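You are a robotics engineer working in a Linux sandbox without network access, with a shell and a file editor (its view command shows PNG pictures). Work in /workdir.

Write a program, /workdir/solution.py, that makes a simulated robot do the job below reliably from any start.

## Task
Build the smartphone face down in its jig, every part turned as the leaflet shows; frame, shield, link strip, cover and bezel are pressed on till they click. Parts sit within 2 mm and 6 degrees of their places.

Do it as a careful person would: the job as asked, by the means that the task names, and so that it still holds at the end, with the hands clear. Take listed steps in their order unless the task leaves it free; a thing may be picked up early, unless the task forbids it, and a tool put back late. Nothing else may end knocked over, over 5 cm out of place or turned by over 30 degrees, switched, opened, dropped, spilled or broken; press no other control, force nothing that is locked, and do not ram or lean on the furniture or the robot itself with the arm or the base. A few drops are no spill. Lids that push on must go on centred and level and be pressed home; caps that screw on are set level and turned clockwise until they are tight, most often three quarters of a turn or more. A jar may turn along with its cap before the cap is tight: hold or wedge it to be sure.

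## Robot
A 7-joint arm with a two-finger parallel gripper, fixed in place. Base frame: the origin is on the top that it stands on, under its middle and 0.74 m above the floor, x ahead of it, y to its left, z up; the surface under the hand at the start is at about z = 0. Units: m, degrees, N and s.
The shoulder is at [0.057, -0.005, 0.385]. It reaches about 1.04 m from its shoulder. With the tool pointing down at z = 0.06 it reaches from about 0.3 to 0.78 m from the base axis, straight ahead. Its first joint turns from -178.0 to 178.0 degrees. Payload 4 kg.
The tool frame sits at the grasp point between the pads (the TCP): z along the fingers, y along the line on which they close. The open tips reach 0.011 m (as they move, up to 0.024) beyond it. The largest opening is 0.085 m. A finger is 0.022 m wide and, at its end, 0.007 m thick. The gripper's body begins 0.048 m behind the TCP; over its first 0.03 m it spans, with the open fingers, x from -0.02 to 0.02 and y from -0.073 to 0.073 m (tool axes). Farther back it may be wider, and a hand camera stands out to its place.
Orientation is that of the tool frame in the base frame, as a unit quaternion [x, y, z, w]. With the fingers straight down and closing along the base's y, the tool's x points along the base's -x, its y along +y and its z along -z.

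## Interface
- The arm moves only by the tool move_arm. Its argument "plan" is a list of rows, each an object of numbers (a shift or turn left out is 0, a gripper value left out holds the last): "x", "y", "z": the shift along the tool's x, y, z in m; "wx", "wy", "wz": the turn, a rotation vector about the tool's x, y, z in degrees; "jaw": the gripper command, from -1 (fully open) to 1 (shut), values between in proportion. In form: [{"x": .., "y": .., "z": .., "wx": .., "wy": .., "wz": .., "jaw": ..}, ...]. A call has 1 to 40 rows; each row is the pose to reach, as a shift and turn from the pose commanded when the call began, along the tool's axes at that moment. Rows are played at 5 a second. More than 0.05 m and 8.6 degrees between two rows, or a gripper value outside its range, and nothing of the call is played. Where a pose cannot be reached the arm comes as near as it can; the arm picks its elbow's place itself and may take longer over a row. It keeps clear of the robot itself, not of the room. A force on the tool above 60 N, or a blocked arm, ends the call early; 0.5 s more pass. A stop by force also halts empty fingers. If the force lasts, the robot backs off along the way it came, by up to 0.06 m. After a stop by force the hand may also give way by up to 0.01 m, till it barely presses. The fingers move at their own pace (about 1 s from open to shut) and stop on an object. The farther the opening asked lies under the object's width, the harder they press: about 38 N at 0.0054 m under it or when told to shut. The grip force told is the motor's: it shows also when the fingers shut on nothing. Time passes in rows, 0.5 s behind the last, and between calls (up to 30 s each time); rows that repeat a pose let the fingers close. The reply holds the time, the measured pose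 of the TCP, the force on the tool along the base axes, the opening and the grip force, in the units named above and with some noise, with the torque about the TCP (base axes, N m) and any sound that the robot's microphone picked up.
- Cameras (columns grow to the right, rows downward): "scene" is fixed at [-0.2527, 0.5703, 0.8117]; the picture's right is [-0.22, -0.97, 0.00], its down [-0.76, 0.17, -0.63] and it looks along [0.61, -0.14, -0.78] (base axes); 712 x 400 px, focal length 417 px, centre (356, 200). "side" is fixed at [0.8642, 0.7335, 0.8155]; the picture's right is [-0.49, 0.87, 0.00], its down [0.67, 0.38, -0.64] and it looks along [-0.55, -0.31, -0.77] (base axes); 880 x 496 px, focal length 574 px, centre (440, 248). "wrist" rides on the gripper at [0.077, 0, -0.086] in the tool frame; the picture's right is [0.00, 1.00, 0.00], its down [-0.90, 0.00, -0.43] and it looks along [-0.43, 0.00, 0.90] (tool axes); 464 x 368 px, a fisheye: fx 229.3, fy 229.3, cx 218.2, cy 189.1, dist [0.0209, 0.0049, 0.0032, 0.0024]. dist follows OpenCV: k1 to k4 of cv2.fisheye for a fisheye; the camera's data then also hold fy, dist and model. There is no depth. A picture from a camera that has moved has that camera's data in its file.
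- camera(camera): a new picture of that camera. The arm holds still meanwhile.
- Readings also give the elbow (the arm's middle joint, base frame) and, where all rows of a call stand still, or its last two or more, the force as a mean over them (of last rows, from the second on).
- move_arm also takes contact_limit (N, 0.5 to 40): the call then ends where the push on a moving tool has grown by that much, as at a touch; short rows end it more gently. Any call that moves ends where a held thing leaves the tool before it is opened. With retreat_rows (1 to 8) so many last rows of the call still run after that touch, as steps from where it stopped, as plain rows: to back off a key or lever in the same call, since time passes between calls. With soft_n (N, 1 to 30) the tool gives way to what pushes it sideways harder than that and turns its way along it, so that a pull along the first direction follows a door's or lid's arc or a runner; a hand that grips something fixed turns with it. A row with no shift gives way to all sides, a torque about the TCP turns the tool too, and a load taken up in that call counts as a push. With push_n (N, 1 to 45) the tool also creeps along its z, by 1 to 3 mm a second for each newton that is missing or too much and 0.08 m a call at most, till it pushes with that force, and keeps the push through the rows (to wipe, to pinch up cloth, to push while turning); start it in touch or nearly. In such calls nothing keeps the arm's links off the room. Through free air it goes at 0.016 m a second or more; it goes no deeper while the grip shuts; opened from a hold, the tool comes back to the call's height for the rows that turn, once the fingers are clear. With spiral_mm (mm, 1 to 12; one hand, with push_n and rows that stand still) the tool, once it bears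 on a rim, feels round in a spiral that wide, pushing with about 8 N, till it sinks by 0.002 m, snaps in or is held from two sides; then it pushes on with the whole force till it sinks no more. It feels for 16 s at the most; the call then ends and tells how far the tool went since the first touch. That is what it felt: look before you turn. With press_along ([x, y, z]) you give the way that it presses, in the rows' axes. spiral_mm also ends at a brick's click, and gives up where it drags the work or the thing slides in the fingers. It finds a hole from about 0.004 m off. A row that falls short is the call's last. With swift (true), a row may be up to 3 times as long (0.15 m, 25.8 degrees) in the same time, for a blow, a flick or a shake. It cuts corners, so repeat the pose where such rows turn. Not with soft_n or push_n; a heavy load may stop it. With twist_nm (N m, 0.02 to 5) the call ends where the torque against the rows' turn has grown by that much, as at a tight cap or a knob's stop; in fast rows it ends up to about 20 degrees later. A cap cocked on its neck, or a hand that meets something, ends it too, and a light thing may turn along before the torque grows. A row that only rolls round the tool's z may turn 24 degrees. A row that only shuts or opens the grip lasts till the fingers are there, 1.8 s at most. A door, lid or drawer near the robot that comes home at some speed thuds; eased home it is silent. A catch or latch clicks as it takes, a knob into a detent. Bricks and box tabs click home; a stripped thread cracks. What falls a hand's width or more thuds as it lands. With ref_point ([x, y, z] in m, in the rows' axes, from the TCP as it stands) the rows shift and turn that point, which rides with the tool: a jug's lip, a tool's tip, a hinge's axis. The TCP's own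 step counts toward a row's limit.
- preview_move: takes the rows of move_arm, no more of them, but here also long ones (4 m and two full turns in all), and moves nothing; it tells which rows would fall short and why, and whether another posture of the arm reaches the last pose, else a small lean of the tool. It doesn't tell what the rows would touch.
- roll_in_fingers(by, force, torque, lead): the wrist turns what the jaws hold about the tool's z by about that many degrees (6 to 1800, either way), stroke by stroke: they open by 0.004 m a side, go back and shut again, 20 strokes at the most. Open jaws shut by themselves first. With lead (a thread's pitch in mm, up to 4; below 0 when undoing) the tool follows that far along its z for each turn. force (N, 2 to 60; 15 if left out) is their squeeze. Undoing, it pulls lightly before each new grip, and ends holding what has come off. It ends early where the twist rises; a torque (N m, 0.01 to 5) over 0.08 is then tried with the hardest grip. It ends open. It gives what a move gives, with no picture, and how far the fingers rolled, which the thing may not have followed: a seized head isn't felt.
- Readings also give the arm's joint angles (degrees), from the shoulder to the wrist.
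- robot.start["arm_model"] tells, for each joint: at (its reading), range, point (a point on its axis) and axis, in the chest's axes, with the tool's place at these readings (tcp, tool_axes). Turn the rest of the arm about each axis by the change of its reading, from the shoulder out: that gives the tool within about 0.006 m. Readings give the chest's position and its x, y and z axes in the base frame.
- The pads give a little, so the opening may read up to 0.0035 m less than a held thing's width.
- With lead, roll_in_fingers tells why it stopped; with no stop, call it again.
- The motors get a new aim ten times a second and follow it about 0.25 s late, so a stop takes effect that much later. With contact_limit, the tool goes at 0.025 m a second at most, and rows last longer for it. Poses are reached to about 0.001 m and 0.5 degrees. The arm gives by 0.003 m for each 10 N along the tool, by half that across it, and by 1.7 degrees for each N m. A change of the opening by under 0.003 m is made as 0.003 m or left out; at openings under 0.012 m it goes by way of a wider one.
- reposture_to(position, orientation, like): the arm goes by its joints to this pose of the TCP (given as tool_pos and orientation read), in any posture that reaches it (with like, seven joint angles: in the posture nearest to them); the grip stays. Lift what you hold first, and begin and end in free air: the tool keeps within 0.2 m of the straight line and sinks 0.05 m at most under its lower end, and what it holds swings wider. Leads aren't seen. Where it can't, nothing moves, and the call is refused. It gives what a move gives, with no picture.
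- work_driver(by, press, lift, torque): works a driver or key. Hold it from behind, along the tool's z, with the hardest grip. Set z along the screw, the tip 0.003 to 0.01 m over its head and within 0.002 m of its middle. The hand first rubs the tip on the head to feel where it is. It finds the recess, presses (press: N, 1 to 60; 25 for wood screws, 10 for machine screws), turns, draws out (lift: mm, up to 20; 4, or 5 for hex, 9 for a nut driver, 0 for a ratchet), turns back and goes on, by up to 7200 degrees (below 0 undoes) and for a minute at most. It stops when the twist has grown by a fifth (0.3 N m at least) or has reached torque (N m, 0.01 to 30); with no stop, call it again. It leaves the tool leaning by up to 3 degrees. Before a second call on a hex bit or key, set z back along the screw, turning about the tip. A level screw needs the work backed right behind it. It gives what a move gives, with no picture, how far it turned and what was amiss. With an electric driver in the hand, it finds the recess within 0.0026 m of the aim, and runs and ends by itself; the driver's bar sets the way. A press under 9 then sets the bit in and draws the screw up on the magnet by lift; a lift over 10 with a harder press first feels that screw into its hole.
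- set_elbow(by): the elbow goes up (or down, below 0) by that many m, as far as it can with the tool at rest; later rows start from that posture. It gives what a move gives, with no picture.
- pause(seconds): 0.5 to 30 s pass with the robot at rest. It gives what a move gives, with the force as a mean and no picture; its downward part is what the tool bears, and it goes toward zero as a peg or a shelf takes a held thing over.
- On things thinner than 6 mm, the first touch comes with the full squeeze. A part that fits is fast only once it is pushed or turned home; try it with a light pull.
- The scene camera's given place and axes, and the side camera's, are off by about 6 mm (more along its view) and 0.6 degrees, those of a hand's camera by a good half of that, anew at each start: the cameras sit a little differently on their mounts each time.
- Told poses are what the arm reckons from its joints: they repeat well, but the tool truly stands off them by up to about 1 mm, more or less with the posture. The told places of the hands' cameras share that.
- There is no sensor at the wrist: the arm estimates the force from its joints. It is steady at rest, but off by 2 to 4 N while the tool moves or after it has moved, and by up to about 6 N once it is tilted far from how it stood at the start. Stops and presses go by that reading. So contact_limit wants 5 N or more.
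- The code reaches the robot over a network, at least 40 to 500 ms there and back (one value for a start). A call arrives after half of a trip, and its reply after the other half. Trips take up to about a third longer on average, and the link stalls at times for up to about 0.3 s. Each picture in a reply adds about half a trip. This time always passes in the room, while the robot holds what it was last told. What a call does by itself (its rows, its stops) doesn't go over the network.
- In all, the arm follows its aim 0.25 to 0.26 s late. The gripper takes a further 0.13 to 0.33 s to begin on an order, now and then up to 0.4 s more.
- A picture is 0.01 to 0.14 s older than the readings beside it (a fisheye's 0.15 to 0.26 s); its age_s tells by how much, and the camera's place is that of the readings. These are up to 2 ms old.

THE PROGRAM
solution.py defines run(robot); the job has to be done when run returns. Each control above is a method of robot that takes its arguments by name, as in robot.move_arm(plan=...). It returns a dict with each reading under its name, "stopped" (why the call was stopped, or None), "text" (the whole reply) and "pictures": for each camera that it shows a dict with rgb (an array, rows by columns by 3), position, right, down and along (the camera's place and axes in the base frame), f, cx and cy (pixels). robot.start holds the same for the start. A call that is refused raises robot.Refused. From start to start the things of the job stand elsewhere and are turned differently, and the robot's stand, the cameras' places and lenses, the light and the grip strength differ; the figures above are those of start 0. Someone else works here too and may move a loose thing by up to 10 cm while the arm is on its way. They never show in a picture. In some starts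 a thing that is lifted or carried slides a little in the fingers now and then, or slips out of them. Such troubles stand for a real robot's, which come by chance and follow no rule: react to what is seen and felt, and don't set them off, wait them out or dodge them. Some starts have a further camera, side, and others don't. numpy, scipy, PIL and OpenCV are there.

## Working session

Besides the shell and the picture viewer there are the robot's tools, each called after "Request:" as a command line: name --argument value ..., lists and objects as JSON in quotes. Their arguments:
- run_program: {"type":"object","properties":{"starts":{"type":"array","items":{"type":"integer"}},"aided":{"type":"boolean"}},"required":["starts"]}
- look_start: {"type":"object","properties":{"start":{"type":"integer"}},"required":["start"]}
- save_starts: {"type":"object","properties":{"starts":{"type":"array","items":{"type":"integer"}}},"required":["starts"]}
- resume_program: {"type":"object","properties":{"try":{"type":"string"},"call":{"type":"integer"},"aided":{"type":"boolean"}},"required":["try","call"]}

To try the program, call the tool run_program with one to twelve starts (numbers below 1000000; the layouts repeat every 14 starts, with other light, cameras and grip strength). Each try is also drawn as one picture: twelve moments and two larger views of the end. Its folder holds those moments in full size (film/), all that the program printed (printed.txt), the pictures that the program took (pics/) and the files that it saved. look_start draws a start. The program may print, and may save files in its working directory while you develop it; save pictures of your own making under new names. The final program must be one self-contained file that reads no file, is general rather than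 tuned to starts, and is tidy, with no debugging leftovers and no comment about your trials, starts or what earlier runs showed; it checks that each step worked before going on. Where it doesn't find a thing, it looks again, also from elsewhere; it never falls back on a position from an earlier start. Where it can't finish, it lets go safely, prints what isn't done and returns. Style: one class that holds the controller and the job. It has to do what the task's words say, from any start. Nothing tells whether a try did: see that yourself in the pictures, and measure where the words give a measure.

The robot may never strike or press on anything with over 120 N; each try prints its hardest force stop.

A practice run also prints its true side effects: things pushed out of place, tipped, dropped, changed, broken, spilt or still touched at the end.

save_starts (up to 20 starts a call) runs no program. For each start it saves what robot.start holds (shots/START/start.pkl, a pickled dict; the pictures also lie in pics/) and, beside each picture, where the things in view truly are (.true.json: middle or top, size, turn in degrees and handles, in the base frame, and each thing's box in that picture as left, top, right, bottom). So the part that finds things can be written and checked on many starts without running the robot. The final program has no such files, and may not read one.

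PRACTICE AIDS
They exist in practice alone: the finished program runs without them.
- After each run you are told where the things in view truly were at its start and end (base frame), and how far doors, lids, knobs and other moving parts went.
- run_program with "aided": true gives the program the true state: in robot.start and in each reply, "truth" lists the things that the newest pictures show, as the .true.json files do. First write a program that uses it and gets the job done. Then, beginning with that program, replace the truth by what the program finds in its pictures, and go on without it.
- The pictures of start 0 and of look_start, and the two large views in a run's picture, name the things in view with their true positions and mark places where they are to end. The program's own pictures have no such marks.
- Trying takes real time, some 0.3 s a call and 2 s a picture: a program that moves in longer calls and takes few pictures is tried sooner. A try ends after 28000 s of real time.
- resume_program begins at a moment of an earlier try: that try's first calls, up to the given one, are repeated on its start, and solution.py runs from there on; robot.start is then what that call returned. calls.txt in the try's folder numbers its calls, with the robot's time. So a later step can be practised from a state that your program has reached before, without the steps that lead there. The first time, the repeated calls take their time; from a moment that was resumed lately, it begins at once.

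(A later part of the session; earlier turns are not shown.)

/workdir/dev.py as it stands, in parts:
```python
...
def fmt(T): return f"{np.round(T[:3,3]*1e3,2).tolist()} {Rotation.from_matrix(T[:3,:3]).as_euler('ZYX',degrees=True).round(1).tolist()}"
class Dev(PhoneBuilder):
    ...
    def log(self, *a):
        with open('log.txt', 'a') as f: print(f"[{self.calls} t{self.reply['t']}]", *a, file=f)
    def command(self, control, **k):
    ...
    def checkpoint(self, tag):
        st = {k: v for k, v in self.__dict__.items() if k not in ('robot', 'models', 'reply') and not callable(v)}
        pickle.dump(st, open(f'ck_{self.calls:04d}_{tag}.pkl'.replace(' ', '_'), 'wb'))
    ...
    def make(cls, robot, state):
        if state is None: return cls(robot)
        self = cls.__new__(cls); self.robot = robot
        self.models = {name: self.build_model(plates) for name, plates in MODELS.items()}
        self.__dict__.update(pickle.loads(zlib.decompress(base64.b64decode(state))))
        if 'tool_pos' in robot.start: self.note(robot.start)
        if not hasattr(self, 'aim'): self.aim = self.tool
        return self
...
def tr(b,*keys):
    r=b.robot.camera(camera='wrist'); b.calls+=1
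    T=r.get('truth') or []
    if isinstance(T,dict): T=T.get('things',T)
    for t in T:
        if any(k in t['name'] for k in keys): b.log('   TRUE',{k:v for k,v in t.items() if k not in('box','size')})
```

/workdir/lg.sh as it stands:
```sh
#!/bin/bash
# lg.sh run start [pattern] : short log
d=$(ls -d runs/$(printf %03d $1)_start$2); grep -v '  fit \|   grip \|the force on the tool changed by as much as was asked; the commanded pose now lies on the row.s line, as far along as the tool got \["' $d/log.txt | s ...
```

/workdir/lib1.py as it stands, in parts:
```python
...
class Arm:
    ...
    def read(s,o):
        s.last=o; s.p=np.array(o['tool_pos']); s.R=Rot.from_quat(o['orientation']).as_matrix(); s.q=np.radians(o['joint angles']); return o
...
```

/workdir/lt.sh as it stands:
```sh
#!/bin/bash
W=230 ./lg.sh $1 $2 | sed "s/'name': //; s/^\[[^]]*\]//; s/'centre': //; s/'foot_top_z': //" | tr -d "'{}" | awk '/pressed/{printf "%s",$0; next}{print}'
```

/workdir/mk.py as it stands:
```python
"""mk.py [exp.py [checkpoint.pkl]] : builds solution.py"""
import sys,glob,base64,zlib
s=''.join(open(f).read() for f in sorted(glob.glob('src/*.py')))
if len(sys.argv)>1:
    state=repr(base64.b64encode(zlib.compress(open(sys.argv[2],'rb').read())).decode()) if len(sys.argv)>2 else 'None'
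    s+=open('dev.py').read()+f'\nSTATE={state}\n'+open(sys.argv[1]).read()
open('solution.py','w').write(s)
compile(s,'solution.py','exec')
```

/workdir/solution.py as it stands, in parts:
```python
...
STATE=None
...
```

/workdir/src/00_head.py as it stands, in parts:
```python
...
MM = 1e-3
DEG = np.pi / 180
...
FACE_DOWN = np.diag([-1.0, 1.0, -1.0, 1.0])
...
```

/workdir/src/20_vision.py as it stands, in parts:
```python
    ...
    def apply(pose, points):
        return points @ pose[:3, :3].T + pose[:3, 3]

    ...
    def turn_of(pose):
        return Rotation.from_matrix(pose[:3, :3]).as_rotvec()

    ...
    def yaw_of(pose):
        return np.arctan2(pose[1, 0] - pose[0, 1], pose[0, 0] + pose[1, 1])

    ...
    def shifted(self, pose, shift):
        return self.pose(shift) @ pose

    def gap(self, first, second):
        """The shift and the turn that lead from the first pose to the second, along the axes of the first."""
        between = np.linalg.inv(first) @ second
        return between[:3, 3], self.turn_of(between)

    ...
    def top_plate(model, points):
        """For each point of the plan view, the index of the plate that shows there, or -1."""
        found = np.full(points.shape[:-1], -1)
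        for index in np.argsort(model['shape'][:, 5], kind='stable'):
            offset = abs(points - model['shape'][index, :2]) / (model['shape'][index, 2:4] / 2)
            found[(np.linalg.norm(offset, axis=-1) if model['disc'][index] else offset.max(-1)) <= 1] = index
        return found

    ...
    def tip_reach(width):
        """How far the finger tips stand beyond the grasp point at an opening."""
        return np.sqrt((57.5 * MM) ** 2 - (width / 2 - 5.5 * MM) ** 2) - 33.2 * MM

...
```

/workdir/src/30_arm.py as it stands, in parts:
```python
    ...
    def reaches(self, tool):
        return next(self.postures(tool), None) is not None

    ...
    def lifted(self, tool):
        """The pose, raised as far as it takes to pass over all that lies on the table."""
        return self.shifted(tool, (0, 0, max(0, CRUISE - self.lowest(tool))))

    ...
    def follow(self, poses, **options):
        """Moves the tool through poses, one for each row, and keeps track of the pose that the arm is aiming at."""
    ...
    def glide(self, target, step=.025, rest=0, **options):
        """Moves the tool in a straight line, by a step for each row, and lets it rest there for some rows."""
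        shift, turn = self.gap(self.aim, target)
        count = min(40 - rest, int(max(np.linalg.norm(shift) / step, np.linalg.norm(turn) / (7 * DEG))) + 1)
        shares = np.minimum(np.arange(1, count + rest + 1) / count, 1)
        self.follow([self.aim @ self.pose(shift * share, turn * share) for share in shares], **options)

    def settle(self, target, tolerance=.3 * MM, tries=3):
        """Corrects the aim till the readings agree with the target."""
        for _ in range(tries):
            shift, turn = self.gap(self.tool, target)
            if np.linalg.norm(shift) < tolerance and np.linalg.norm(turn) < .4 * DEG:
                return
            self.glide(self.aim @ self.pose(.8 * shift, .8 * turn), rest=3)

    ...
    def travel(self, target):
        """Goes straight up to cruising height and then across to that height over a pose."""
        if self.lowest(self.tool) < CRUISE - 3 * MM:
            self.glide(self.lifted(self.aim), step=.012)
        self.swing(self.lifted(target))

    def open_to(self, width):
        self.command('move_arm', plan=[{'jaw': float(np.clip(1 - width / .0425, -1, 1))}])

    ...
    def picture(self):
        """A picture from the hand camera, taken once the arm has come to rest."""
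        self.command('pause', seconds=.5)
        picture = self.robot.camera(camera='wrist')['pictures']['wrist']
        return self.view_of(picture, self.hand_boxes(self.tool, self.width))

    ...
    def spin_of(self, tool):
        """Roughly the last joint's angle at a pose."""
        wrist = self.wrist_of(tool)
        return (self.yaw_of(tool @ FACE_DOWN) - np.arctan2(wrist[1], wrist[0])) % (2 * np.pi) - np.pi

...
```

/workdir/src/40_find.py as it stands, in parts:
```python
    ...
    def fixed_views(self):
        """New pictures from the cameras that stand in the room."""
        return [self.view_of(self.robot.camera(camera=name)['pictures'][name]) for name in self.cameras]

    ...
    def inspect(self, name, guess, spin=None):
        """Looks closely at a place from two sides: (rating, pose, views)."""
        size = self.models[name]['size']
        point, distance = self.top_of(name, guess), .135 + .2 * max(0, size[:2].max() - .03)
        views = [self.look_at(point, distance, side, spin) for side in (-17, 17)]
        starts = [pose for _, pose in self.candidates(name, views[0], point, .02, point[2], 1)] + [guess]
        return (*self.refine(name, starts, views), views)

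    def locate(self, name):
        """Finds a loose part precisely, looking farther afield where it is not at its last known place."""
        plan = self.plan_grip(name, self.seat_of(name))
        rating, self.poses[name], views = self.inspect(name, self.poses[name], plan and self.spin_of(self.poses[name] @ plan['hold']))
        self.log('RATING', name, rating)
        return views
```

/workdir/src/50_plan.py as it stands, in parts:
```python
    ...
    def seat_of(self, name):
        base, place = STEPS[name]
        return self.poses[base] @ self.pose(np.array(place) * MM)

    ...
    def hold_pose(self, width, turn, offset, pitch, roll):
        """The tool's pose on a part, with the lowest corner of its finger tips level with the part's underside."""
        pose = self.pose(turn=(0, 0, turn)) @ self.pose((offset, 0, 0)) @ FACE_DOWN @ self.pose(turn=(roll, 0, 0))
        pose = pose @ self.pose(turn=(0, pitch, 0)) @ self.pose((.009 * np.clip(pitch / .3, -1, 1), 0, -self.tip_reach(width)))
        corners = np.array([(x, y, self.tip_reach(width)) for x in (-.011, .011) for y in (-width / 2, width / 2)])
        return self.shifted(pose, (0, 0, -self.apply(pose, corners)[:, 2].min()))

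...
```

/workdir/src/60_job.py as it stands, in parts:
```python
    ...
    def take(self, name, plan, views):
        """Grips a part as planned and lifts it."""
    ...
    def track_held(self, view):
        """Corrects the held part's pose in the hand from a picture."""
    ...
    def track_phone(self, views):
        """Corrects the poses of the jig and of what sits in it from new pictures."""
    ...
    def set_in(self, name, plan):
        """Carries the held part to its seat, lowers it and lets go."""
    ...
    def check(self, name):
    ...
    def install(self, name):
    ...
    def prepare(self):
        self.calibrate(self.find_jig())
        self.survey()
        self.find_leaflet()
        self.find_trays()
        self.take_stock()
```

```bash
cd /workdir; cat > mkvar.py <<'E'
"""mkvar.py body.py '{start: variant}' -> tmp/exp.py with VARIANT lookup by start joint angles"""
import sys,pickle
V=eval(sys.argv[2])
K={tuple(float(a) for a in pickle.load(open(f'shots/{n}/start.pkl','rb'))['joint angles']):v for n,v in V.items()}
assert len(K)==len(V)
open('tmp/exp.py','w').write(f"K={K!r}\ndef variant(robot): return min(K.items(),key=lambda kv:np.abs(np.array(kv[0])-robot.start['joint angles']).sum())[1]\n"+open(sys.argv[1]).read())
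E
cat > e_x3.py <<'E'
KEY={'link strip':'strip','frame':'frame','shield':'shield','bezel':'bezel'}
def run(robot):
    b=Dev.make(robot,STATE)
    mode,parts=variant(robot)
    b.log('PARTS',mode,parts)
    def presser(name,place=(0,0)):
        b.open_to(0)
        pose=b.poses[name]
        top=b.models[name]['shape'][b.top_plate(b.models[name],np.array([place]))[0],5]
        point=b.apply(pose,np.r_[place,top])+(0,0,b.tip_reach(0))
        tools=[b.pose(point,(0,0,b.yaw_of(pose)+turn))@FACE_DOWN for turn in np.arange(4)*np.pi/2]
        tool=min((t for t in tools if b.reaches(t)),key=lambda t:np.linalg.norm(b.gap(b.tool,t)[1]))
        b.travel(tool); b.glide(b.shifted(tool,(0,0,.003)),step=.008,rest=2); tr(b,KEY[name])
        return tool
    def press(name,place=(0,0),force=30):
        n0=b.snaps; tool=presser(name,place)
        for dz in (0,1,2,3,4,5,6,7,8,10,12,14,16,18,20,22):
            side=np.clip(.8*(tool[:3,3]-b.tool[:3,3])[:2],-MM,MM)
            b.glide(b.pose(np.r_[b.aim[:2,3]+side,tool[2,3]-dz*MM],b.turn_of(tool)),step=MM,rest=3)
            b.log('pressed',name,dz,np.round((b.tool[:3,3]-tool[:3,3])*1e3,1),round((b.tool[2,3]-b.tip_reach(0))*1e3,1),b.force[2].round(1),b.snaps-n0); tr(b,KEY[name])
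            if b.snaps>n0 or b.force[2]>40: break
        b.glide(b.shifted(tool,(0,0,.003)),step=2*MM); tr(b,KEY[name])
        b.glide(b.lifted(b.aim),step=.008)
    def take_strip(lift=-3.3*MM):
        name='link strip'; views=b.locate(name); seat=b.seat_of(name)
        holds=[b.shifted(b.hold_pose(.01,t,0,0,0),(0,0,lift)) for t in (np.pi/2,-np.pi/2)]
        hold=min((h for h in holds if b.reaches(b.poses[name]@h) and b.reaches(seat@h)),key=lambda h:abs(b.spin_of(b.poses[name]@h))+abs(b.spin_of(seat@h)))
        plan=dict(hold=hold,width=.01,bite=.003,drop=0)
        b.take(name,plan,views); return plan
    try:
        b.quiet=1; b.prepare(); b.quiet=0
        name='link strip'
        if mode=='show':
            take_strip(); b.open_to(0)
            pic=robot.start['pictures']['scene']; c=np.array(pic['position']); al=np.array(pic['along']); ri=np.array(pic['right']); dn=np.array(pic['down'])
            b.glide(b.shifted(b.aim,(0,0,.3)))
            for d,tilt,ax in ((.13,0,0),(.09,0,0),(.09,35,0),(.09,70,0),(.09,35,1),(.09,60,1)):
                for sg in (1,-1):
                    R=np.c_[sg*ri,-sg*dn,-al]; T=np.eye(4); T[:3,:3]=R; T[:3,3]=c+al*d
                    T=T@b.pose(turn=np.eye(3)[ax]*tilt*DEG)@b.pose((0,0,-.023))
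                    try:
                        b.command('reposture_to',position=T[:3,3].tolist(),orientation=Rotation.from_matrix(T[:3,:3]).as_quat().tolist()); b.aim=b.tool
                        b.command('pause',seconds=.5); v=b.fixed_views()[0]; b.log('shown',d,tilt,ax,v['id']); break
                    except OutOfReach: pass
            return
        if mode=='bezel':
            b.poses['cover']=b.inspect('cover',b.poses['cover'])[1]
            b.press=press; b.track_phone=lambda v:None; b.install('bezel'); return
        for n in ['display','frame']+parts:
            b.log('=====',n); b.install(n); b.command('pause',seconds=.5); b.checkpoint(n)
        b.log('=====',name); tr(b,'board','battery','frame')
        plan=take_strip(-3.3*MM if 'battery' not in parts else -1.2*MM)
        if 'battery' in parts: plan['drop']=.0017
        if mode=='scan':
            b.open_to(0); b.travel(b.seat_of(name)@np.linalg.inv(b.grip)); v=b.picture(); b.track_held(v); b.track_phone([v]); b.checkpoint('held')
            for dx,dy,dw in sorted(itertools.product((-2,-1,0,1,2),(-2,-1,0,1,2),(0,)),key=lambda p:np.hypot(*p[:2]))+[(0,0,2),(0,0,-2)]:
                tool=b.seat_of(name)@b.pose((dx*MM,dy*MM,0),(0,0,dw*DEG))@np.linalg.inv(b.grip)
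                b.glide(b.shifted(tool,(0,0,.0035)),step=.006,rest=3); b.settle(b.shifted(tool,(0,0,.0035)),.3*MM,2)
                b.glide(b.shifted(b.aim,(0,0,-.0065)),step=MM,rest=3); a=fmt(np.linalg.inv(b.seat_of(name))@b.poses[name]),b.force[2].round(1)
                b.glide(b.shifted(b.aim,(0,0,-.006)),step=2*MM,rest=3)
                b.log('pressed',dx,dy,dw,*a,np.round((np.linalg.inv(b.seat_of(name))@b.poses[name])[:3,3]*1e3,1),b.force[2].round(1),b.snaps); tr(b,'strip')
                b.glide(b.shifted(b.aim,(0,0,.0125)),step=3*MM)
                if b.snaps>1: break
            return
        b.set_in(name,plan); b.check(name); b.command('pause',seconds=.5); b.checkpoint(name)
        if mode=='press': press(name)
        if mode=='tap':
            tool=presser(name)
            for up,down in ((4,6),(10,6),(20,6),(30,6),(45,4),(20,14),(30,19)):
                b.glide(b.shifted(tool,(0,0,up*MM)),step=.008,rest=2)
                b.follow([b.shifted(tool,(0,0,-down*MM))]*4); b.log('pressed',up,down,round((b.tool[2,3]-b.tip_reach(0))*1e3,1),b.force[2].round(1),b.snaps); tr(b,'strip')
                b.glide(b.shifted(tool,(0,0,.003)),step=.004,rest=2); tr(b,'strip')
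                if b.snaps>1: break
    except Exception: traceback.print_exc()
E
python3 mkvar.py e_x3.py "{34:('press',[]),37:('press',['main board']),48:('press',['charging board']),51:('press',[]),62:('scan',['charging board','main board']),65:('tap',['charging board','main board']),76:('show',[]),79:('show',[]),90:('bezel',[]),93:('press',['main board'])}" && python3 mk.py tmp/exp.py
```

```text
(no output)
```

Request:
run_program --starts '[34,37,48,51,62,65,76,90]' --aided true

```text
start 34: the program ran to its end; ended at 284 s after 215 calls; force stops 0; side effects: none; picture: runs/025_start34/film.png
truly, at the start (base frame, m): display panel middle [0.451, 0.46, 0.008], turned 61.0 degrees; black loudspeaker middle [0.151, 0.326, 0.014], turned 178.0 degrees; blue charging board middle [0.097, 0.327, 0.013], turned 178.0 degrees; vibration motor middle [0.103, 0.389, 0.014], turned 178.0 degrees; green main board middle [0.144, 0.264, 0.014], turned 178.0 degrees; white earpiece middle [0.251, 0.385, 0.014], turned 178.0 degrees; gold camera middle [0.201, 0.386, 0.014], turned 178.0 degrees; silver camera middle [0.153, 0.388, 0.015], turned 178.0 degrees; flat phone battery middle [0.347, 0.451, 0.002], turned 58.0 degrees; phone frame middle [0.599, 0.303, 0.013], turned 90.0 degrees; copper shield middle [0.203, 0.269, 0.009], turned 140.0 degrees; orange link strip middle [0.034, 0.357, 0.012], turned 178.0 degrees; teal phone cover middle [0.726, 0.336, 0.009], turned -178.0 degrees; camera bezel middle [0.221, 0.337, 0.013], turned 178.0 degrees; phone jig middle [0.39, 0.305, 0.013], turned 180.0 degrees; blue parts tray middle [0.634, 0.332, 0.006], turned -178.0 degrees
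truly, at the end (base frame, m): display panel middle [0.39, 0.305, 0.022], turned -180.0 degrees; black loudspeaker middle [0.151, 0.326, 0.014], turned 178.0 degrees; blue charging board middle [0.097, 0.327, 0.013], turned 178.0 degrees; vibration motor middle [0.103, 0.389, 0.014], turned 178.0 degrees; green main board middle [0.144, 0.264, 0.014], turned 178.0 degrees; white earpiece middle [0.251, 0.385, 0.014], turned 178.0 degrees; gold camera middle [0.201, 0.386, 0.014], turned 178.0 degrees; silver camera middle [0.153, 0.388, 0.015], turned 178.0 degrees; flat phone battery middle [0.347, 0.451, 0.002], turned 58.0 degrees; phone frame middle [0.39, 0.305, 0.026], turned -180.0 degrees; copper shield middle [0.203, 0.269, 0.009], turned 140.0 degrees; orange link strip middle [0.389, 0.319, 0.029], turned -180.0 degrees; teal phone cover middle [0.726, 0.336, 0.009], turned -178.0 degrees; camera bezel middle [0.221, 0.337, 0.013], turned 178.0 degrees; phone jig middle [0.39, 0.305, 0.013], turned -180.0 degrees; blue parts tray middle [0.634, 0.332, 0.006], turned -178.0 degrees

start 37: the program ran to its end; ended at 428 s after 276 calls; force stops 0; side effects: none; picture: runs/025_start37/film.png
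truly, at the start (base frame, m): display panel middle [0.756, -0.29, 0.013], turned 27.0 degrees; black loudspeaker middle [0.272, 0.117, 0.014], turned 135.0 degrees; blue charging board middle [0.234, 0.155, 0.013], turned 135.0 degrees; vibration motor middle [0.281, 0.196, 0.014], turned 135.0 degrees; green main board middle [0.225, 0.076, 0.014], turned 135.0 degrees; white earpiece middle [0.385, 0.091, 0.014], turned 135.0 degrees; gold camera middle [0.35, 0.127, 0.014], turned 135.0 degrees; silver camera middle [0.316, 0.161, 0.015], turned 135.0 degrees; flat phone battery middle [0.445, 0.138, 0.002], turned 139.0 degrees; phone frame middle [0.553, -0.247, 0.013], turned -122.0 degrees; copper shield middle [0.286, 0.046, 0.01], turned 119.0 degrees; orange link strip middle [0.209, 0.22, 0.012], turned 135.0 degrees; teal phone cover middle [0.696, -0.282, 0.009], turned 140.0 degrees; camera bezel middle [0.332, 0.077, 0.013], turned 135.0 degrees; phone jig middle [0.421, -0.06, 0.013], turned 135.0 degrees; blue parts tray middle [0.625, -0.223, 0.006], turned 140.0 degrees
truly, at the end (base frame, m): display panel middle [0.42, -0.06, 0.022], turned 135.0 degrees; black loudspeaker middle [0.272, 0.117, 0.014], turned 135.0 degrees; blue charging board middle [0.234, 0.155, 0.013], turned 135.0 degrees; vibration motor middle [0.281, 0.196, 0.014], turned 135.0 degrees; green main board middle [0.399, -0.081, 0.029], turned 135.0 degrees; white earpiece middle [0.385, 0.091, 0.014], turned 135.0 degrees; gold camera middle [0.35, 0.127, 0.014], turned 135.0 degrees; silver camera middle [0.316, 0.161, 0.015], turned 135.0 degrees; flat phone battery middle [0.445, 0.138, 0.002], turned 139.0 degrees; phone frame middle [0.42, -0.06, 0.026],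 turned 135.0 degrees; copper shield middle [0.286, 0.046, 0.01], turned 119.0 degrees; orange link strip middle [0.429, -0.05, 0.033], turned 135.0 degrees; teal phone cover middle [0.696, -0.282, 0.009], turned 140.0 degrees; camera bezel middle [0.332, 0.077, 0.013], turned 135.0 degrees; phone jig middle [0.421, -0.06, 0.013], turned 135.0 degrees; blue parts tray middle [0.265, 0.124, 0.007], turned 135.0 degrees

start 48: the program ran to its end; ended at 349 s after 262 calls; force stops 0; side effects: none; picture: runs/025_start48/film.png
truly, at the start (base frame, m): display panel middle [0.451, 0.46, 0.008], turned 61.0 degrees; black loudspeaker middle [0.151, 0.326, 0.014], turned 178.0 degrees; blue charging board middle [0.097, 0.327, 0.013], turned 178.0 degrees; vibration motor middle [0.103, 0.389, 0.014], turned 178.0 degrees; green main board middle [0.144, 0.264, 0.014], turned 178.0 degrees; white earpiece middle [0.251, 0.385, 0.014], turned 178.0 degrees; gold camera middle [0.201, 0.386, 0.014], turned 178.0 degrees; silver camera middle [0.153, 0.388, 0.015], turned 178.0 degrees; flat phone battery middle [0.347, 0.451, 0.002], turned 58.0 degrees; phone frame middle [0.599, 0.303, 0.013], turned 90.0 degrees; copper shield middle [0.203, 0.269, 0.009], turned 140.0 degrees; orange link strip middle [0.034, 0.357, 0.012], turned 178.0 degrees; teal phone cover middle [0.726, 0.336, 0.009], turned -178.0 degrees; camera bezel middle [0.221, 0.337, 0.013], turned 178.0 degrees; smartphone leaflet middle [0.391, 0.018, 0.133], turned 166.0 degrees; phone jig middle [0.39, 0.305, 0.013], turned 180.0 degrees
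truly, at the end (base frame, m): display panel middle [0.39, 0.305, 0.022], turned -180.0 degrees; black loudspeaker middle [0.15, 0.326, 0.014], turned 178.0 degrees; blue charging board middle [0.389, 0.356, 0.028], turned -180.0 degrees; vibration motor middle [0.102, 0.389, 0.014], turned 178.0 degrees; green main board middle [0.143, 0.264, 0.014], turned 178.0 degrees; white earpiece middle [0.25, 0.385, 0.014], turned 178.0 degrees; gold camera middle [0.2, 0.386, 0.014], turned 178.0 degrees; silver camera middle [0.152, 0.388, 0.015], turned 178.0 degrees; flat phone battery middle [0.347, 0.451, 0.002], turned 58.0 degrees; phone frame middle [0.39, 0.305, 0.026], turned 180.0 degrees; copper shield middle [0.202, 0.269, 0.009], turned 140.0 degrees; orange link strip middle [0.39, 0.318, 0.03], turned -180.0 degrees; teal phone cover middle [0.726, 0.336, 0.009], turned -178.0 degrees; camera bezel middle [0.221, 0.337, 0.013], turned 178.0 degrees; phone jig middle [0.39, 0.305, 0.013], turned 180.0 degrees; blue parts tray middle [0.634, 0.332, 0.006], turned -178.0 degrees

start 51: the program ran to its end; ended at 379 s after 233 calls; force stops 0; side effects: none; picture: runs/025_start51/film.png
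truly, at the start (base frame, m): display panel middle [0.756, -0.29, 0.013], turned 27.0 degrees; black loudspeaker middle [0.272, 0.117, 0.014], turned 135.0 degrees; blue charging board middle [0.234, 0.155, 0.013], turned 135.0 degrees; vibration motor middle [0.281, 0.196, 0.014], turned 135.0 degrees; green main board middle [0.225, 0.076, 0.014], turned 135.0 degrees; white earpiece middle [0.385, 0.091, 0.014], turned 135.0 degrees; gold camera middle [0.35, 0.127, 0.014], turned 135.0 degrees; silver camera middle [0.316, 0.161, 0.015], turned 135.0 degrees; flat phone battery middle [0.445, 0.138, 0.002], turned 139.0 degrees; phone frame middle [0.553, -0.247, 0.013], turned -122.0 degrees; copper shield middle [0.286, 0.046, 0.01], turned 119.0 degrees; orange link strip middle [0.209, 0.22, 0.012], turned 135.0 degrees; teal phone cover middle [0.696, -0.282, 0.009], turned 140.0 degrees; camera bezel middle [0.332, 0.077, 0.013], turned 135.0 degrees; phone jig middle [0.421, -0.06, 0.013], turned 135.0 degrees; blue parts tray middle [0.625, -0.223, 0.006], turned 140.0 degrees
truly, at the end (base frame, m): display panel middle [0.42, -0.06, 0.022], turned 135.0 degrees; black loudspeaker middle [0.272, 0.117, 0.014], turned 135.0 degrees; blue charging board middle [0.234, 0.155, 0.013], turned 135.0 degrees; vibration motor middle [0.281, 0.196, 0.014], turned 135.0 degrees; green main board middle [0.225, 0.076, 0.014], turned 135.0 degrees; white earpiece middle [0.385, 0.091, 0.014], turned 135.0 degrees; gold camera middle [0.35, 0.127, 0.014], turned 135.0 degrees; silver camera middle [0.316, 0.161, 0.015], turned 135.0 degrees; flat phone battery middle [0.445, 0.138, 0.002], turned 139.0 degrees; phone frame middle [0.42, -0.06, 0.026], turned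 135.0 degrees; copper shield middle [0.286, 0.046, 0.01], turned 119.0 degrees; orange link strip middle [0.428, -0.05, 0.029], turned 135.0 degrees; teal phone cover middle [0.696, -0.282, 0.009], turned 140.0 degrees; camera bezel middle [0.332, 0.077, 0.013], turned 135.0 degrees; phone jig middle [0.421, -0.06, 0.013], turned 135.0 degrees; blue parts tray middle [0.265, 0.124, 0.007], turned 135.0 degrees

start 62: the program ran to its end; ended at 724 s after 450 calls; force stops 0; side effects: sp link is still touched; picture: runs/025_start62/film.png
truly, at the start (base frame, m): display panel middle [0.451, 0.46, 0.008], turned 61.0 degrees; black loudspeaker middle [0.151, 0.326, 0.014], turned 178.0 degrees; blue charging board middle [0.097, 0.327, 0.013], turned 178.0 degrees; vibration motor middle [0.103, 0.389, 0.014], turned 178.0 degrees; green main board middle [0.144, 0.264, 0.014], turned 178.0 degrees; white earpiece middle [0.251, 0.385, 0.014], turned 178.0 degrees; gold camera middle [0.201, 0.386, 0.014], turned 178.0 degrees; silver camera middle [0.153, 0.388, 0.015], turned 178.0 degrees; flat phone battery middle [0.347, 0.451, 0.002], turned 58.0 degrees; phone frame middle [0.599, 0.303, 0.013], turned 90.0 degrees; copper shield middle [0.203, 0.269, 0.009], turned 140.0 degrees; orange link strip middle [0.034, 0.357, 0.012], turned 178.0 degrees; teal phone cover middle [0.726, 0.336, 0.009], turned -178.0 degrees; camera bezel middle [0.221, 0.337, 0.013], turned 178.0 degrees; phone jig middle [0.39, 0.305, 0.013], turned 180.0 degrees; blue parts tray middle [0.141, 0.326, 0.007], turned 178.0 degrees
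truly, at the end (base frame, m): display panel middle [0.39, 0.305, 0.022], turned -180.0 degrees; black loudspeaker middle [0.15, 0.326, 0.014], turned 178.0 degrees; blue charging board middle [0.389, 0.356, 0.028], turned -180.0 degrees; vibration motor middle [0.102, 0.389, 0.014], turned 178.0 degrees; green main board middle [0.39, 0.275, 0.029], turned -180.0 degrees; white earpiece middle [0.25, 0.385, 0.014], turned 178.0 degrees; gold camera middle [0.2, 0.386, 0.014], turned 178.0 degrees; silver camera middle [0.152, 0.388, 0.015], turned 178.0 degrees; flat phone battery middle [0.347, 0.451, 0.002], turned 58.0 degrees; phone frame middle [0.39, 0.305, 0.026], turned -180.0 degrees; copper shield middle [0.202, 0.269, 0.009], turned 140.0 degrees; orange link strip middle [0.39, 0.318, 0.036], turned 178.0 degrees; teal phone cover middle [0.726, 0.336, 0.009], turned -178.0 degrees; camera bezel middle [0.221, 0.337, 0.013], turned 178.0 degrees; phone jig middle [0.39, 0.305, 0.013], turned -180.0 degrees; blue parts tray middle [0.634, 0.332, 0.006], turned -178.0 degrees

start 65: the program ran to its end; ended at 121 s after 68 calls; force stops 0; side effects: none; picture: runs/025_start65/film.png
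truly, at the start (base frame, m): display panel middle [0.756, -0.29, 0.013], turned 27.0 degrees; black loudspeaker middle [0.272, 0.117, 0.014], turned 135.0 degrees; blue charging board middle [0.234, 0.155, 0.013], turned 135.0 degrees; vibration motor middle [0.281, 0.196, 0.014], turned 135.0 degrees; green main board middle [0.225, 0.076, 0.014], turned 135.0 degrees; white earpiece middle [0.385, 0.091, 0.014], turned 135.0 degrees; gold camera middle [0.35, 0.127, 0.014], turned 135.0 degrees; silver camera middle [0.316, 0.161, 0.015], turned 135.0 degrees; flat phone battery middle [0.445, 0.138, 0.002], turned 139.0 degrees; phone frame middle [0.553, -0.247, 0.013], turned -122.0 degrees; copper shield middle [0.286, 0.046, 0.01], turned 119.0 degrees; orange link strip middle [0.209, 0.22, 0.012], turned 135.0 degrees; teal phone cover middle [0.696, -0.283, 0.009], turned 140.0 degrees; camera bezel middle [0.332, 0.077, 0.013], turned 135.0 degrees; smartphone leaflet middle [0.272, -0.27, 0.133], turned 127.0 degrees; blue parts tray middle [0.625, -0.224, 0.006], turned 140.0 degrees
truly, at the end (base frame, m): display panel middle [0.716, -0.099, 0.006], turned -68.0 degrees; black loudspeaker middle [0.272, 0.117, 0.014], turned 135.0 degrees; blue charging board middle [0.234, 0.155, 0.013], turned 135.0 degrees; vibration motor middle [0.281, 0.196, 0.014], turned 135.0 degrees; green main board middle [0.225, 0.076, 0.014], turned 135.0 degrees; white earpiece middle [0.385, 0.091, 0.014], turned 135.0 degrees; gold camera middle [0.35, 0.127, 0.014], turned 135.0 degrees; silver camera middle [0.316, 0.161, 0.015], turned 135.0 degrees; flat phone battery middle [0.445, 0.138, 0.002], turned 139.0 degrees; phone frame middle [0.553, -0.247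, 0.013], turned -122.0 degrees; copper shield middle [0.286, 0.046, 0.01], turned 119.0 degrees; orange link strip middle [0.209, 0.22, 0.012], turned 135.0 degrees; teal phone cover middle [0.696, -0.283, 0.009], turned 140.0 degrees; camera bezel middle [0.332, 0.077, 0.013], turned 135.0 degrees; blue parts tray middle [0.625, -0.224, 0.006], turned 140.0 degrees; phone jig middle [0.421, -0.06, 0.013], turned 135.0 degrees
Traceback (most recent call last):
  File "solution.py", line 1150, in run
    b.log('=====',n); b.install(n); b.command('pause',seconds=.5); b.checkpoint(n)
                      ~~~~~~~~~^^^
  File "solution.py", line 1035, in install
    self.set_in(name, plan)
    ~~~~~~~~~~~^^^^^^^^^^^^
  File "solution.py", line 983, in set_in
    self.travel(tool)
    ~~~~~~~~~~~^^^^^^
  File "solution.py", line 605, in travel
    self.swing(self.lifted(target))
    ~~~~~~~~~~^^^^^^^^^^^^^^^^^^^^^
  File "solution.py", line 587, in swing
    self.swing(middle, splits - 1)
    ~~~~~~~~~~^^^^^^^^^^^^^^^^^^^^
  File "solution.py", line 588, in swing
    return self.swing(target, splits - 1)
           ~~~~~~~~~~^^^^^^^^^^^^^^^^^^^^
  File "solution.py", line 587, in swing
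    self.swing(middle, splits - 1)
    ~~~~~~~~~~^^^^^^^^^^^^^^^^^^^^
  File "solution.py", line 590, in swing
    self.command('reposture_to', position=target[:3, 3].tolist(), like=np.degrees(goal).tolist(),
    ~~~~~~~~~~~~^^^^^^^^^^^^^^^^^^^^^^^^^^^^^^^^^^^^^^^^^^^^^^^^^^^^^^^^^^^^^^^^^^^^^^^^^^^^^^^^^
  File "solution.py", line 1061, in command
    try: super().command(control, **k)
         ~~~~~~~~~~~~~~~^^^^^^^^^^^^^^
  File "solution.py", line 550, in command
    raise Trouble(f'the {name} slipped out of the fingers')
<run_path>.Trouble: the display slipped out of the fingers

start 76: the program ran to its end; ended at 124 s after 84 calls; force stops 0; side effects: sp link is still touched; picture: runs/025_start76/film.png
truly, at the start (base frame, m): display panel middle [0.451, 0.46, 0.008], turned 61.0 degrees; black loudspeaker middle [0.151, 0.326, 0.014], turned 178.0 degrees; blue charging board middle [0.097, 0.327, 0.013], turned 178.0 degrees; vibration motor middle [0.103, 0.389, 0.014], turned 178.0 degrees; green main board middle [0.144, 0.264, 0.014], turned 178.0 degrees; white earpiece middle [0.251, 0.385, 0.014], turned 178.0 degrees; gold camera middle [0.201, 0.386, 0.014], turned 178.0 degrees; silver camera middle [0.153, 0.388, 0.015], turned 178.0 degrees; flat phone battery middle [0.347, 0.451, 0.002], turned 58.0 degrees; phone frame middle [0.599, 0.303, 0.013], turned 90.0 degrees; copper shield middle [0.203, 0.269, 0.009], turned 140.0 degrees; orange link strip middle [0.034, 0.357, 0.012], turned 178.0 degrees; teal phone cover middle [0.726, 0.336, 0.009], turned -178.0 degrees; camera bezel middle [0.221, 0.337, 0.013], turned 178.0 degrees; blue parts tray middle [0.141, 0.326, 0.007], turned 178.0 degrees; phone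 jig middle [0.39, 0.305, 0.013], turned 180.0 degrees
truly, at the end (base frame, m): display panel middle [0.451, 0.46, 0.008], turned 61.0 degrees; black loudspeaker middle [0.152, 0.326, 0.014], turned 178.0 degrees; blue charging board middle [0.098, 0.327, 0.013], turned 178.0 degrees; vibration motor middle [0.104, 0.389, 0.014], turned 178.0 degrees; green main board middle [0.145, 0.264, 0.014], turned 178.0 degrees; white earpiece middle [0.251, 0.384, 0.014], turned 178.0 degrees; gold camera middle [0.201, 0.386, 0.014], turned 178.0 degrees; silver camera middle [0.153, 0.387, 0.015], turned 178.0 degrees; flat phone battery middle [0.347, 0.451, 0.002], turned 58.0 degrees; phone frame middle [0.599, 0.303, 0.013], turned 90.0 degrees; copper shield middle [0.204, 0.269, 0.009], turned 140.0 degrees; orange link strip middle [0.035, 0.357, 0.352], turned 179.0 degrees; teal phone cover middle [0.726, 0.336, 0.009], turned -178.0 degrees; camera bezel middle [0.222, 0.337, 0.013], turned 178.0 degrees; blue parts tray middle [0.142, 0.326, 0.007], turned 178.0 degrees

start 90: the program ran to its end; ended at 213 s after 147 calls; force stops 0; side effects: none; picture: runs/025_start90/film.png
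truly, at the start (base frame, m): display panel middle [0.451, 0.46, 0.008], turned 61.0 degrees; black loudspeaker middle [0.151, 0.326, 0.014], turned 178.0 degrees; blue charging board middle [0.097, 0.327, 0.013], turned 178.0 degrees; vibration motor middle [0.103, 0.389, 0.014], turned 178.0 degrees; green main board middle [0.144, 0.264, 0.014], turned 178.0 degrees; white earpiece middle [0.251, 0.385, 0.014], turned 178.0 degrees; gold camera middle [0.201, 0.386, 0.014], turned 178.0 degrees; silver camera middle [0.153, 0.388, 0.015], turned 178.0 degrees; flat phone battery middle [0.347, 0.451, 0.002], turned 58.0 degrees; phone frame middle [0.599, 0.303, 0.013], turned 90.0 degrees; copper shield middle [0.203, 0.269, 0.009], turned 140.0 degrees; orange link strip middle [0.034, 0.357, 0.012], turned 178.0 degrees; teal phone cover middle [0.726, 0.336, 0.009], turned -178.0 degrees; camera bezel middle [0.221, 0.337, 0.013], turned 178.0 degrees; blue parts tray middle [0.141, 0.326, 0.007], turned 178.0 degrees; phone jig middle [0.39, 0.305, 0.013], turned 180.0 degrees
truly, at the end (base frame, m): display panel middle [0.451, 0.46, 0.008], turned 61.0 degrees; black loudspeaker middle [0.151, 0.326, 0.014], turned 178.0 degrees; blue charging board middle [0.097, 0.327, 0.013], turned 178.0 degrees; vibration motor middle [0.103, 0.389, 0.014], turned 178.0 degrees; green main board middle [0.144, 0.264, 0.014], turned 178.0 degrees; white earpiece middle [0.251, 0.385, 0.014], turned 178.0 degrees; gold camera middle [0.201, 0.386, 0.014], turned 178.0 degrees; silver camera middle [0.153, 0.388, 0.015], turned 178.0 degrees; flat phone battery middle [0.347, 0.451, 0.002], turned 58.0 degrees; phone frame middle [0.599, 0.304, 0.013], turned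 91.0 degrees; copper shield middle [0.203, 0.269, 0.009], turned 140.0 degrees; orange link strip middle [0.034, 0.357, 0.012], turned 178.0 degrees; teal phone cover middle [0.701, 0.319, 0.009], turned -178.0 degrees; camera bezel middle [0.692, 0.267, 0.016], turned -177.0 degrees; blue parts tray middle [0.634, 0.332, 0.006], turned -178.0 degrees; phone jig middle [0.39, 0.305, 0.013], turned 180.0 degrees
```

```bash
cd /workdir; for s in 34 37 48; do echo "##### $s"; ./lt.sh 25 $s | sed -n '/=====.*link/,$p' | grep -v 'RATING\|at grip\|closed' | sed 's/TRUE orange link strip, //; s/pressed link strip//' | cut -c1-130; done
```

```text
##### 34
 ===== link strip
 TRUE blue charging board, [0.097, 0.327, 0.013], yaw: 178.0, tilt: 0, [0.011, 0.016]
 TRUE green main board, [0.144, 0.264, 0.014], yaw: 178.0, tilt: 0, [0.011, 0.017]
 TRUE flat phone battery, [0.347, 0.451, 0.002], yaw: 58.0, tilt: 0, [0.0, 0.005]
 TRUE phone frame, [0.39, 0.305, 0.026], yaw: -180.0, tilt: 0, [0.023, 0.028]
 above -0.001999999999999994 [0.19, -0.29, -1.11] [-0.0, -0.1, 0.2]
 down [0.19, -0.29, -1.11] [-0.0, -0.1, 0.2] [ 0.99 -0.44 2.39]
 CHECK link strip [0.07, -0.5, -1.93] [0.4, 2.9, 0.5] 0.8441294427034134 0.5829041446260327
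 [0.389, 0.319, 0.029], yaw: -180.0, tilt: 0, [0.028, 0.03]
  0 [ 0.2 -0.3 -0. ] 29.3 2.8 0 [0.389, 0.319, 0.029], yaw: -180.0, tilt: 0, [0.028, 0.03]
  1 [ 0.3 -0.3 -0.1] 29.2 4.5 0 [0.389, 0.318, 0.029], yaw: -180.0, tilt: 0, [0.028, 0.03]
  2 [ 0.2 -0. -0.2] 29.1 6.4 0 [0.389, 0.319, 0.029], yaw: -180.0, tilt: 0, [0.028, 0.03]
  3 [ 0.4 0.3 -0.2] 29.1 8.5 0 [0.389, 0.319, 0.029], yaw: -180.0, tilt: 0, [0.028, 0.03]
  4 [ 0.3 0.4 -0.2] 29.1 10.1 0 [0.389, 0.319, 0.029], yaw: -180.0, tilt: 0, [0.028, 0.03]
  5 [ 0.3 0.5 -0.3] 29.0 12.2 0 [0.389, 0.319, 0.029], yaw: -180.0, tilt: 0, [0.028, 0.03]
  6 [ 0.3 0.5 -0.3] 29.0 13.8 0 [0.389, 0.319, 0.029], yaw: -180.0, tilt: 0, [0.028, 0.03]
  7 [ 0.3 0.5 -0.4] 28.9 15.4 0 [0.389, 0.319, 0.029], yaw: -180.0, tilt: 0, [0.028, 0.03]
  8 [ 0.2 0.5 -0.4] 28.9 15.4 0 [0.389, 0.319, 0.029], yaw: -180.0, tilt: 0, [0.028, 0.03]
  10 [ 0.3 0.6 -0.5] 28.8 19.5 0 [0.389, 0.319, 0.029], yaw: -180.0, tilt: 0, [0.028, 0.03]
  12 [ 0.3 0.6 -0.6] 28.7 23.3 0 [0.39, 0.32, 0.029], yaw: -180.0, tilt: 0, [0.028, 0.03]
  14 [ 0.3 0.6 -0.7] 28.6 27.0 0 [0.39, 0.32, 0.029], yaw: -180.0, tilt: 0, [0.027, 0.03]
  16 [ 0.4 0.8 -0.8] 28.5 31.2 0 [0.39, 0.32, 0.029], yaw: -180.0, tilt: 0, [0.027, 0.03]
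  18 [ 0.5 0.8 -0.9] 28.4 34.9 0 [0.39, 0.32, 0.029], yaw: -180.0, tilt: 0, [0.027, 0.03]
  20 [ 0.6 0.8 -0.9] 28.4 38.5 0 [0.39, 0.32, 0.029], yaw: -180.0, tilt: 0, [0.027, 0.03]
  22 [ 0.7 0.9 -1. ] 28.3 42.1 0 [0.39, 0.32, 0.029], yaw: -180.0, tilt: 0, [0.027, 0.03]
 [0.389, 0.319, 0.029], yaw: -180.0, tilt: 0, [0.028, 0.03]
##### 37
 ===== link strip
 TRUE blue charging board, [0.234, 0.155, 0.013], yaw: 135.0, tilt: 0, [0.011, 0.016]
 TRUE green main board, [0.402, -0.079, 0.03], yaw: 135.0, tilt: 5, [0.026, 0.034]
 TRUE flat phone battery, [0.445, 0.138, 0.002], yaw: 139.0, tilt: 0, [0.0, 0.005]
 TRUE phone frame, [0.421, -0.06, 0.026], yaw: 135.0, tilt: 0, [0.023, 0.028]
 above 0.0027182186361740628 [0.29, 0.08, 3.36] [0.1, -0.0, 0.1]
 down [-0.44, -0.29, 0.46] [0.1, 0.1, 0.2] [ 0.1 -0.77 1.56]
 CHECK link strip [-0.41, 0.25, 1.72] [0.1, 0.9, 0.3] 0.8893070475682273 0.6303772361924015
 [0.43, -0.05, 0.033], yaw: 135.0, tilt: 0, [0.032, 0.034]
  0 [ 0. -0. 0.8] 34.0 -0.3 0 [0.43, -0.05, 0.033], yaw: 135.0, tilt: 0, [0.032, 0.034]
  1 [ 0. -0.2 -0.1] 33.1 -0.5 0 [0.43, -0.05, 0.032], yaw: 134.0, tilt: 0, [0.031, 0.034]
  2 [ 0. 0.1 -1.1] 32.1 -0.7 0 [0.43, -0.05, 0.031], yaw: 135.0, tilt: 2, [0.029, 0.033]
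  3 [ 0.2 -0. -1.8] 31.4 1.6 0 [0.43, -0.05, 0.03], yaw: 135.0, tilt: 2, [0.027, 0.033]
  4 [ 0.4 -0. -2. ] 31.2 3.9 0 [0.431, -0.05, 0.03], yaw: 135.0, tilt: 2, [0.027, 0.033]
  5 [ 0.3 -0. -2.1] 31.1 5.9 0 [0.431, -0.05, 0.03], yaw: 135.0, tilt: 2, [0.027, 0.033]
  6 [ 0.4 -0.1 -2.3] 30.9 7.8 0 [0.431, -0.05, 0.03], yaw: 135.0, tilt: 2, [0.027, 0.033]
  7 [ 0.4 -0.1 -2.3] 30.9 8.2 0 [0.431, -0.05, 0.03], yaw: 135.0, tilt: 2, [0.027, 0.033]
  8 [ 0.4 -0.3 -2.4] 30.8 10.3 0 [0.431, -0.05, 0.03], yaw: 135.0, tilt: 2, [0.027, 0.033]
  10 [ 0.4 -0.2 -2.6] 30.6 15.0 0 [0.431, -0.05, 0.03], yaw: 135.0, tilt: 2, [0.027, 0.033]
  12 [ 0.5 -0.2 -2.8] 30.4 19.8 0 [0.431, -0.05, 0.03], yaw: 135.0, tilt: 2, [0.027, 0.032]
  14 [ 0.5 -0.2 -2.9] 30.3 24.2 0 [0.431, -0.05, 0.03], yaw: 135.0, tilt: 2, [0.027, 0.032]
  16 [ 0.4 -0. -2.8] 30.4 28.8 0 [0.431, -0.05, 0.03], yaw: 135.0, tilt: 2, [0.027, 0.032]
  18 [ 0.4 -0. -2.8] 30.4 31.1 0 [0.431, -0.05, 0.03], yaw: 135.0, tilt: 2, [0.027, 0.032]
  20 [ 0.5 0.1 -2.9] 30.3 35.8 0 [0.431, -0.05, 0.03], yaw: 135.0, tilt: 2, [0.027, 0.032]
  22 [ 0.5 0.3 -3. ] 30.2 40.1 0 [0.431, -0.05, 0.03], yaw: 135.0, tilt: 2, [0.027, 0.032]
 [0.429, -0.05, 0.033], yaw: 135.0, tilt: 0, [0.032, 0.034]
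##### 48
 ===== link strip
 TRUE blue charging board, [0.39, 0.357, 0.028], yaw: -180.0, tilt: 0, [0.026, 0.03]
 TRUE green main board, [0.144, 0.264, 0.014], yaw: 178.0, tilt: 0, [0.011, 0.017]
 TRUE flat phone battery, [0.347, 0.451, 0.002], yaw: 58.0, tilt: 0, [0.0, 0.005]
 TRUE phone frame, [0.39, 0.305, 0.026], yaw: 180.0, tilt: 0, [0.023, 0.028]
 above -0.0001507537869661988 [0.18, -0.4, 0.39] [0.3, -0.1, 0.3]
 down [-0.05, -0.43, -0.01] [0.1, 0.0, 0.2] [0.34 0.9 2.97]
 rubbed [-0.46, -0.05, -0.4] [-0.0, 0.0, -0.1] [0.8 0.9 1.7]
 down [-0.66, -0.05, -0.39] [-0.0, 0.0, -0.1] [0.6 0.59 1.91]
 CHECK link strip [-0.9, -0.75, -0.57] [0.1, 2.0, -2.2] 0.9029279774035704 0.576904277822079
 [0.39, 0.319, 0.03], yaw: -180.0, tilt: 2, [0.028, 0.033]
  0 [-0.3 0.3 0.3] 30.1 2.2 0 [0.39, 0.319, 0.03], yaw: -180.0, tilt: 2, [0.028, 0.033]
  1 [ 0.3 -0.3 -0.2] 29.6 3.0 0 [0.391, 0.318, 0.03], yaw: -180.0, tilt: 2, [0.028, 0.032]
  2 [ 0.3 -0.2 -0.4] 29.4 5.2 0 [0.391, 0.319, 0.03], yaw: -180.0, tilt: 2, [0.028, 0.032]
  3 [ 0.3 0.2 -0.4] 29.4 7.1 0 [0.391, 0.319, 0.03], yaw: -180.0, tilt: 2, [0.028, 0.032]
  4 [ 0.3 0.2 -0.6] 29.2 7.1 0 [0.391, 0.319, 0.03], yaw: -180.0, tilt: 2, [0.028, 0.032]
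  5 [ 0.5 0.5 -0.8] 29.0 9.2 0 [0.391, 0.319, 0.03], yaw: -180.0, tilt: 2, [0.028, 0.032]
  6 [ 0.4 0.4 -0.9] 28.9 11.8 0 [0.391, 0.319, 0.03], yaw: -180.0, tilt: 2, [0.028, 0.032]
  7 [ 0.5 0.5 -1. ] 28.8 14.0 0 [0.391, 0.319, 0.03], yaw: -180.0, tilt: 2, [0.028, 0.032]
  8 [ 0.4 0.4 -1.1] 28.7 15.6 0 [0.391, 0.319, 0.03], yaw: -180.0, tilt: 2, [0.027, 0.032]
  10 [ 0.5 0.5 -1.2] 28.6 19.8 0 [0.391, 0.319, 0.03], yaw: -180.0, tilt: 2, [0.027, 0.032]
  12 [ 0.5 0.5 -1.3] 28.5 23.5 0 [0.391, 0.319, 0.03], yaw: -180.0, tilt: 1, [0.027, 0.032]
  14 [ 0.4 0.5 -1.3] 28.5 27.0 0 [0.391, 0.319, 0.03], yaw: -180.0, tilt: 1, [0.027, 0.032]
  16 [ 0.4 0.5 -1.4] 28.4 29.1 0 [0.391, 0.319, 0.029], yaw: -180.0, tilt: 1, [0.027, 0.032]
  18 [ 0.4 0.6 -1.5] 28.3 32.8 0 [0.391, 0.319, 0.029], yaw: -180.0, tilt: 1, [0.027, 0.032]
  20 [ 0.5 0.6 -1.6] 28.2 37.0 0 [0.392, 0.32, 0.029], yaw: -180.0, tilt: 1, [0.027, 0.031]
  22 [ 0.6 0.7 -1.7] 28.1 40.6 0 [0.392, 0.32, 0.029], yaw: -180.0, tilt: 1, [0.027, 0.031]
 [0.39, 0.318, 0.03], yaw: -180.0, tilt: 2, [0.028, 0.033]
```

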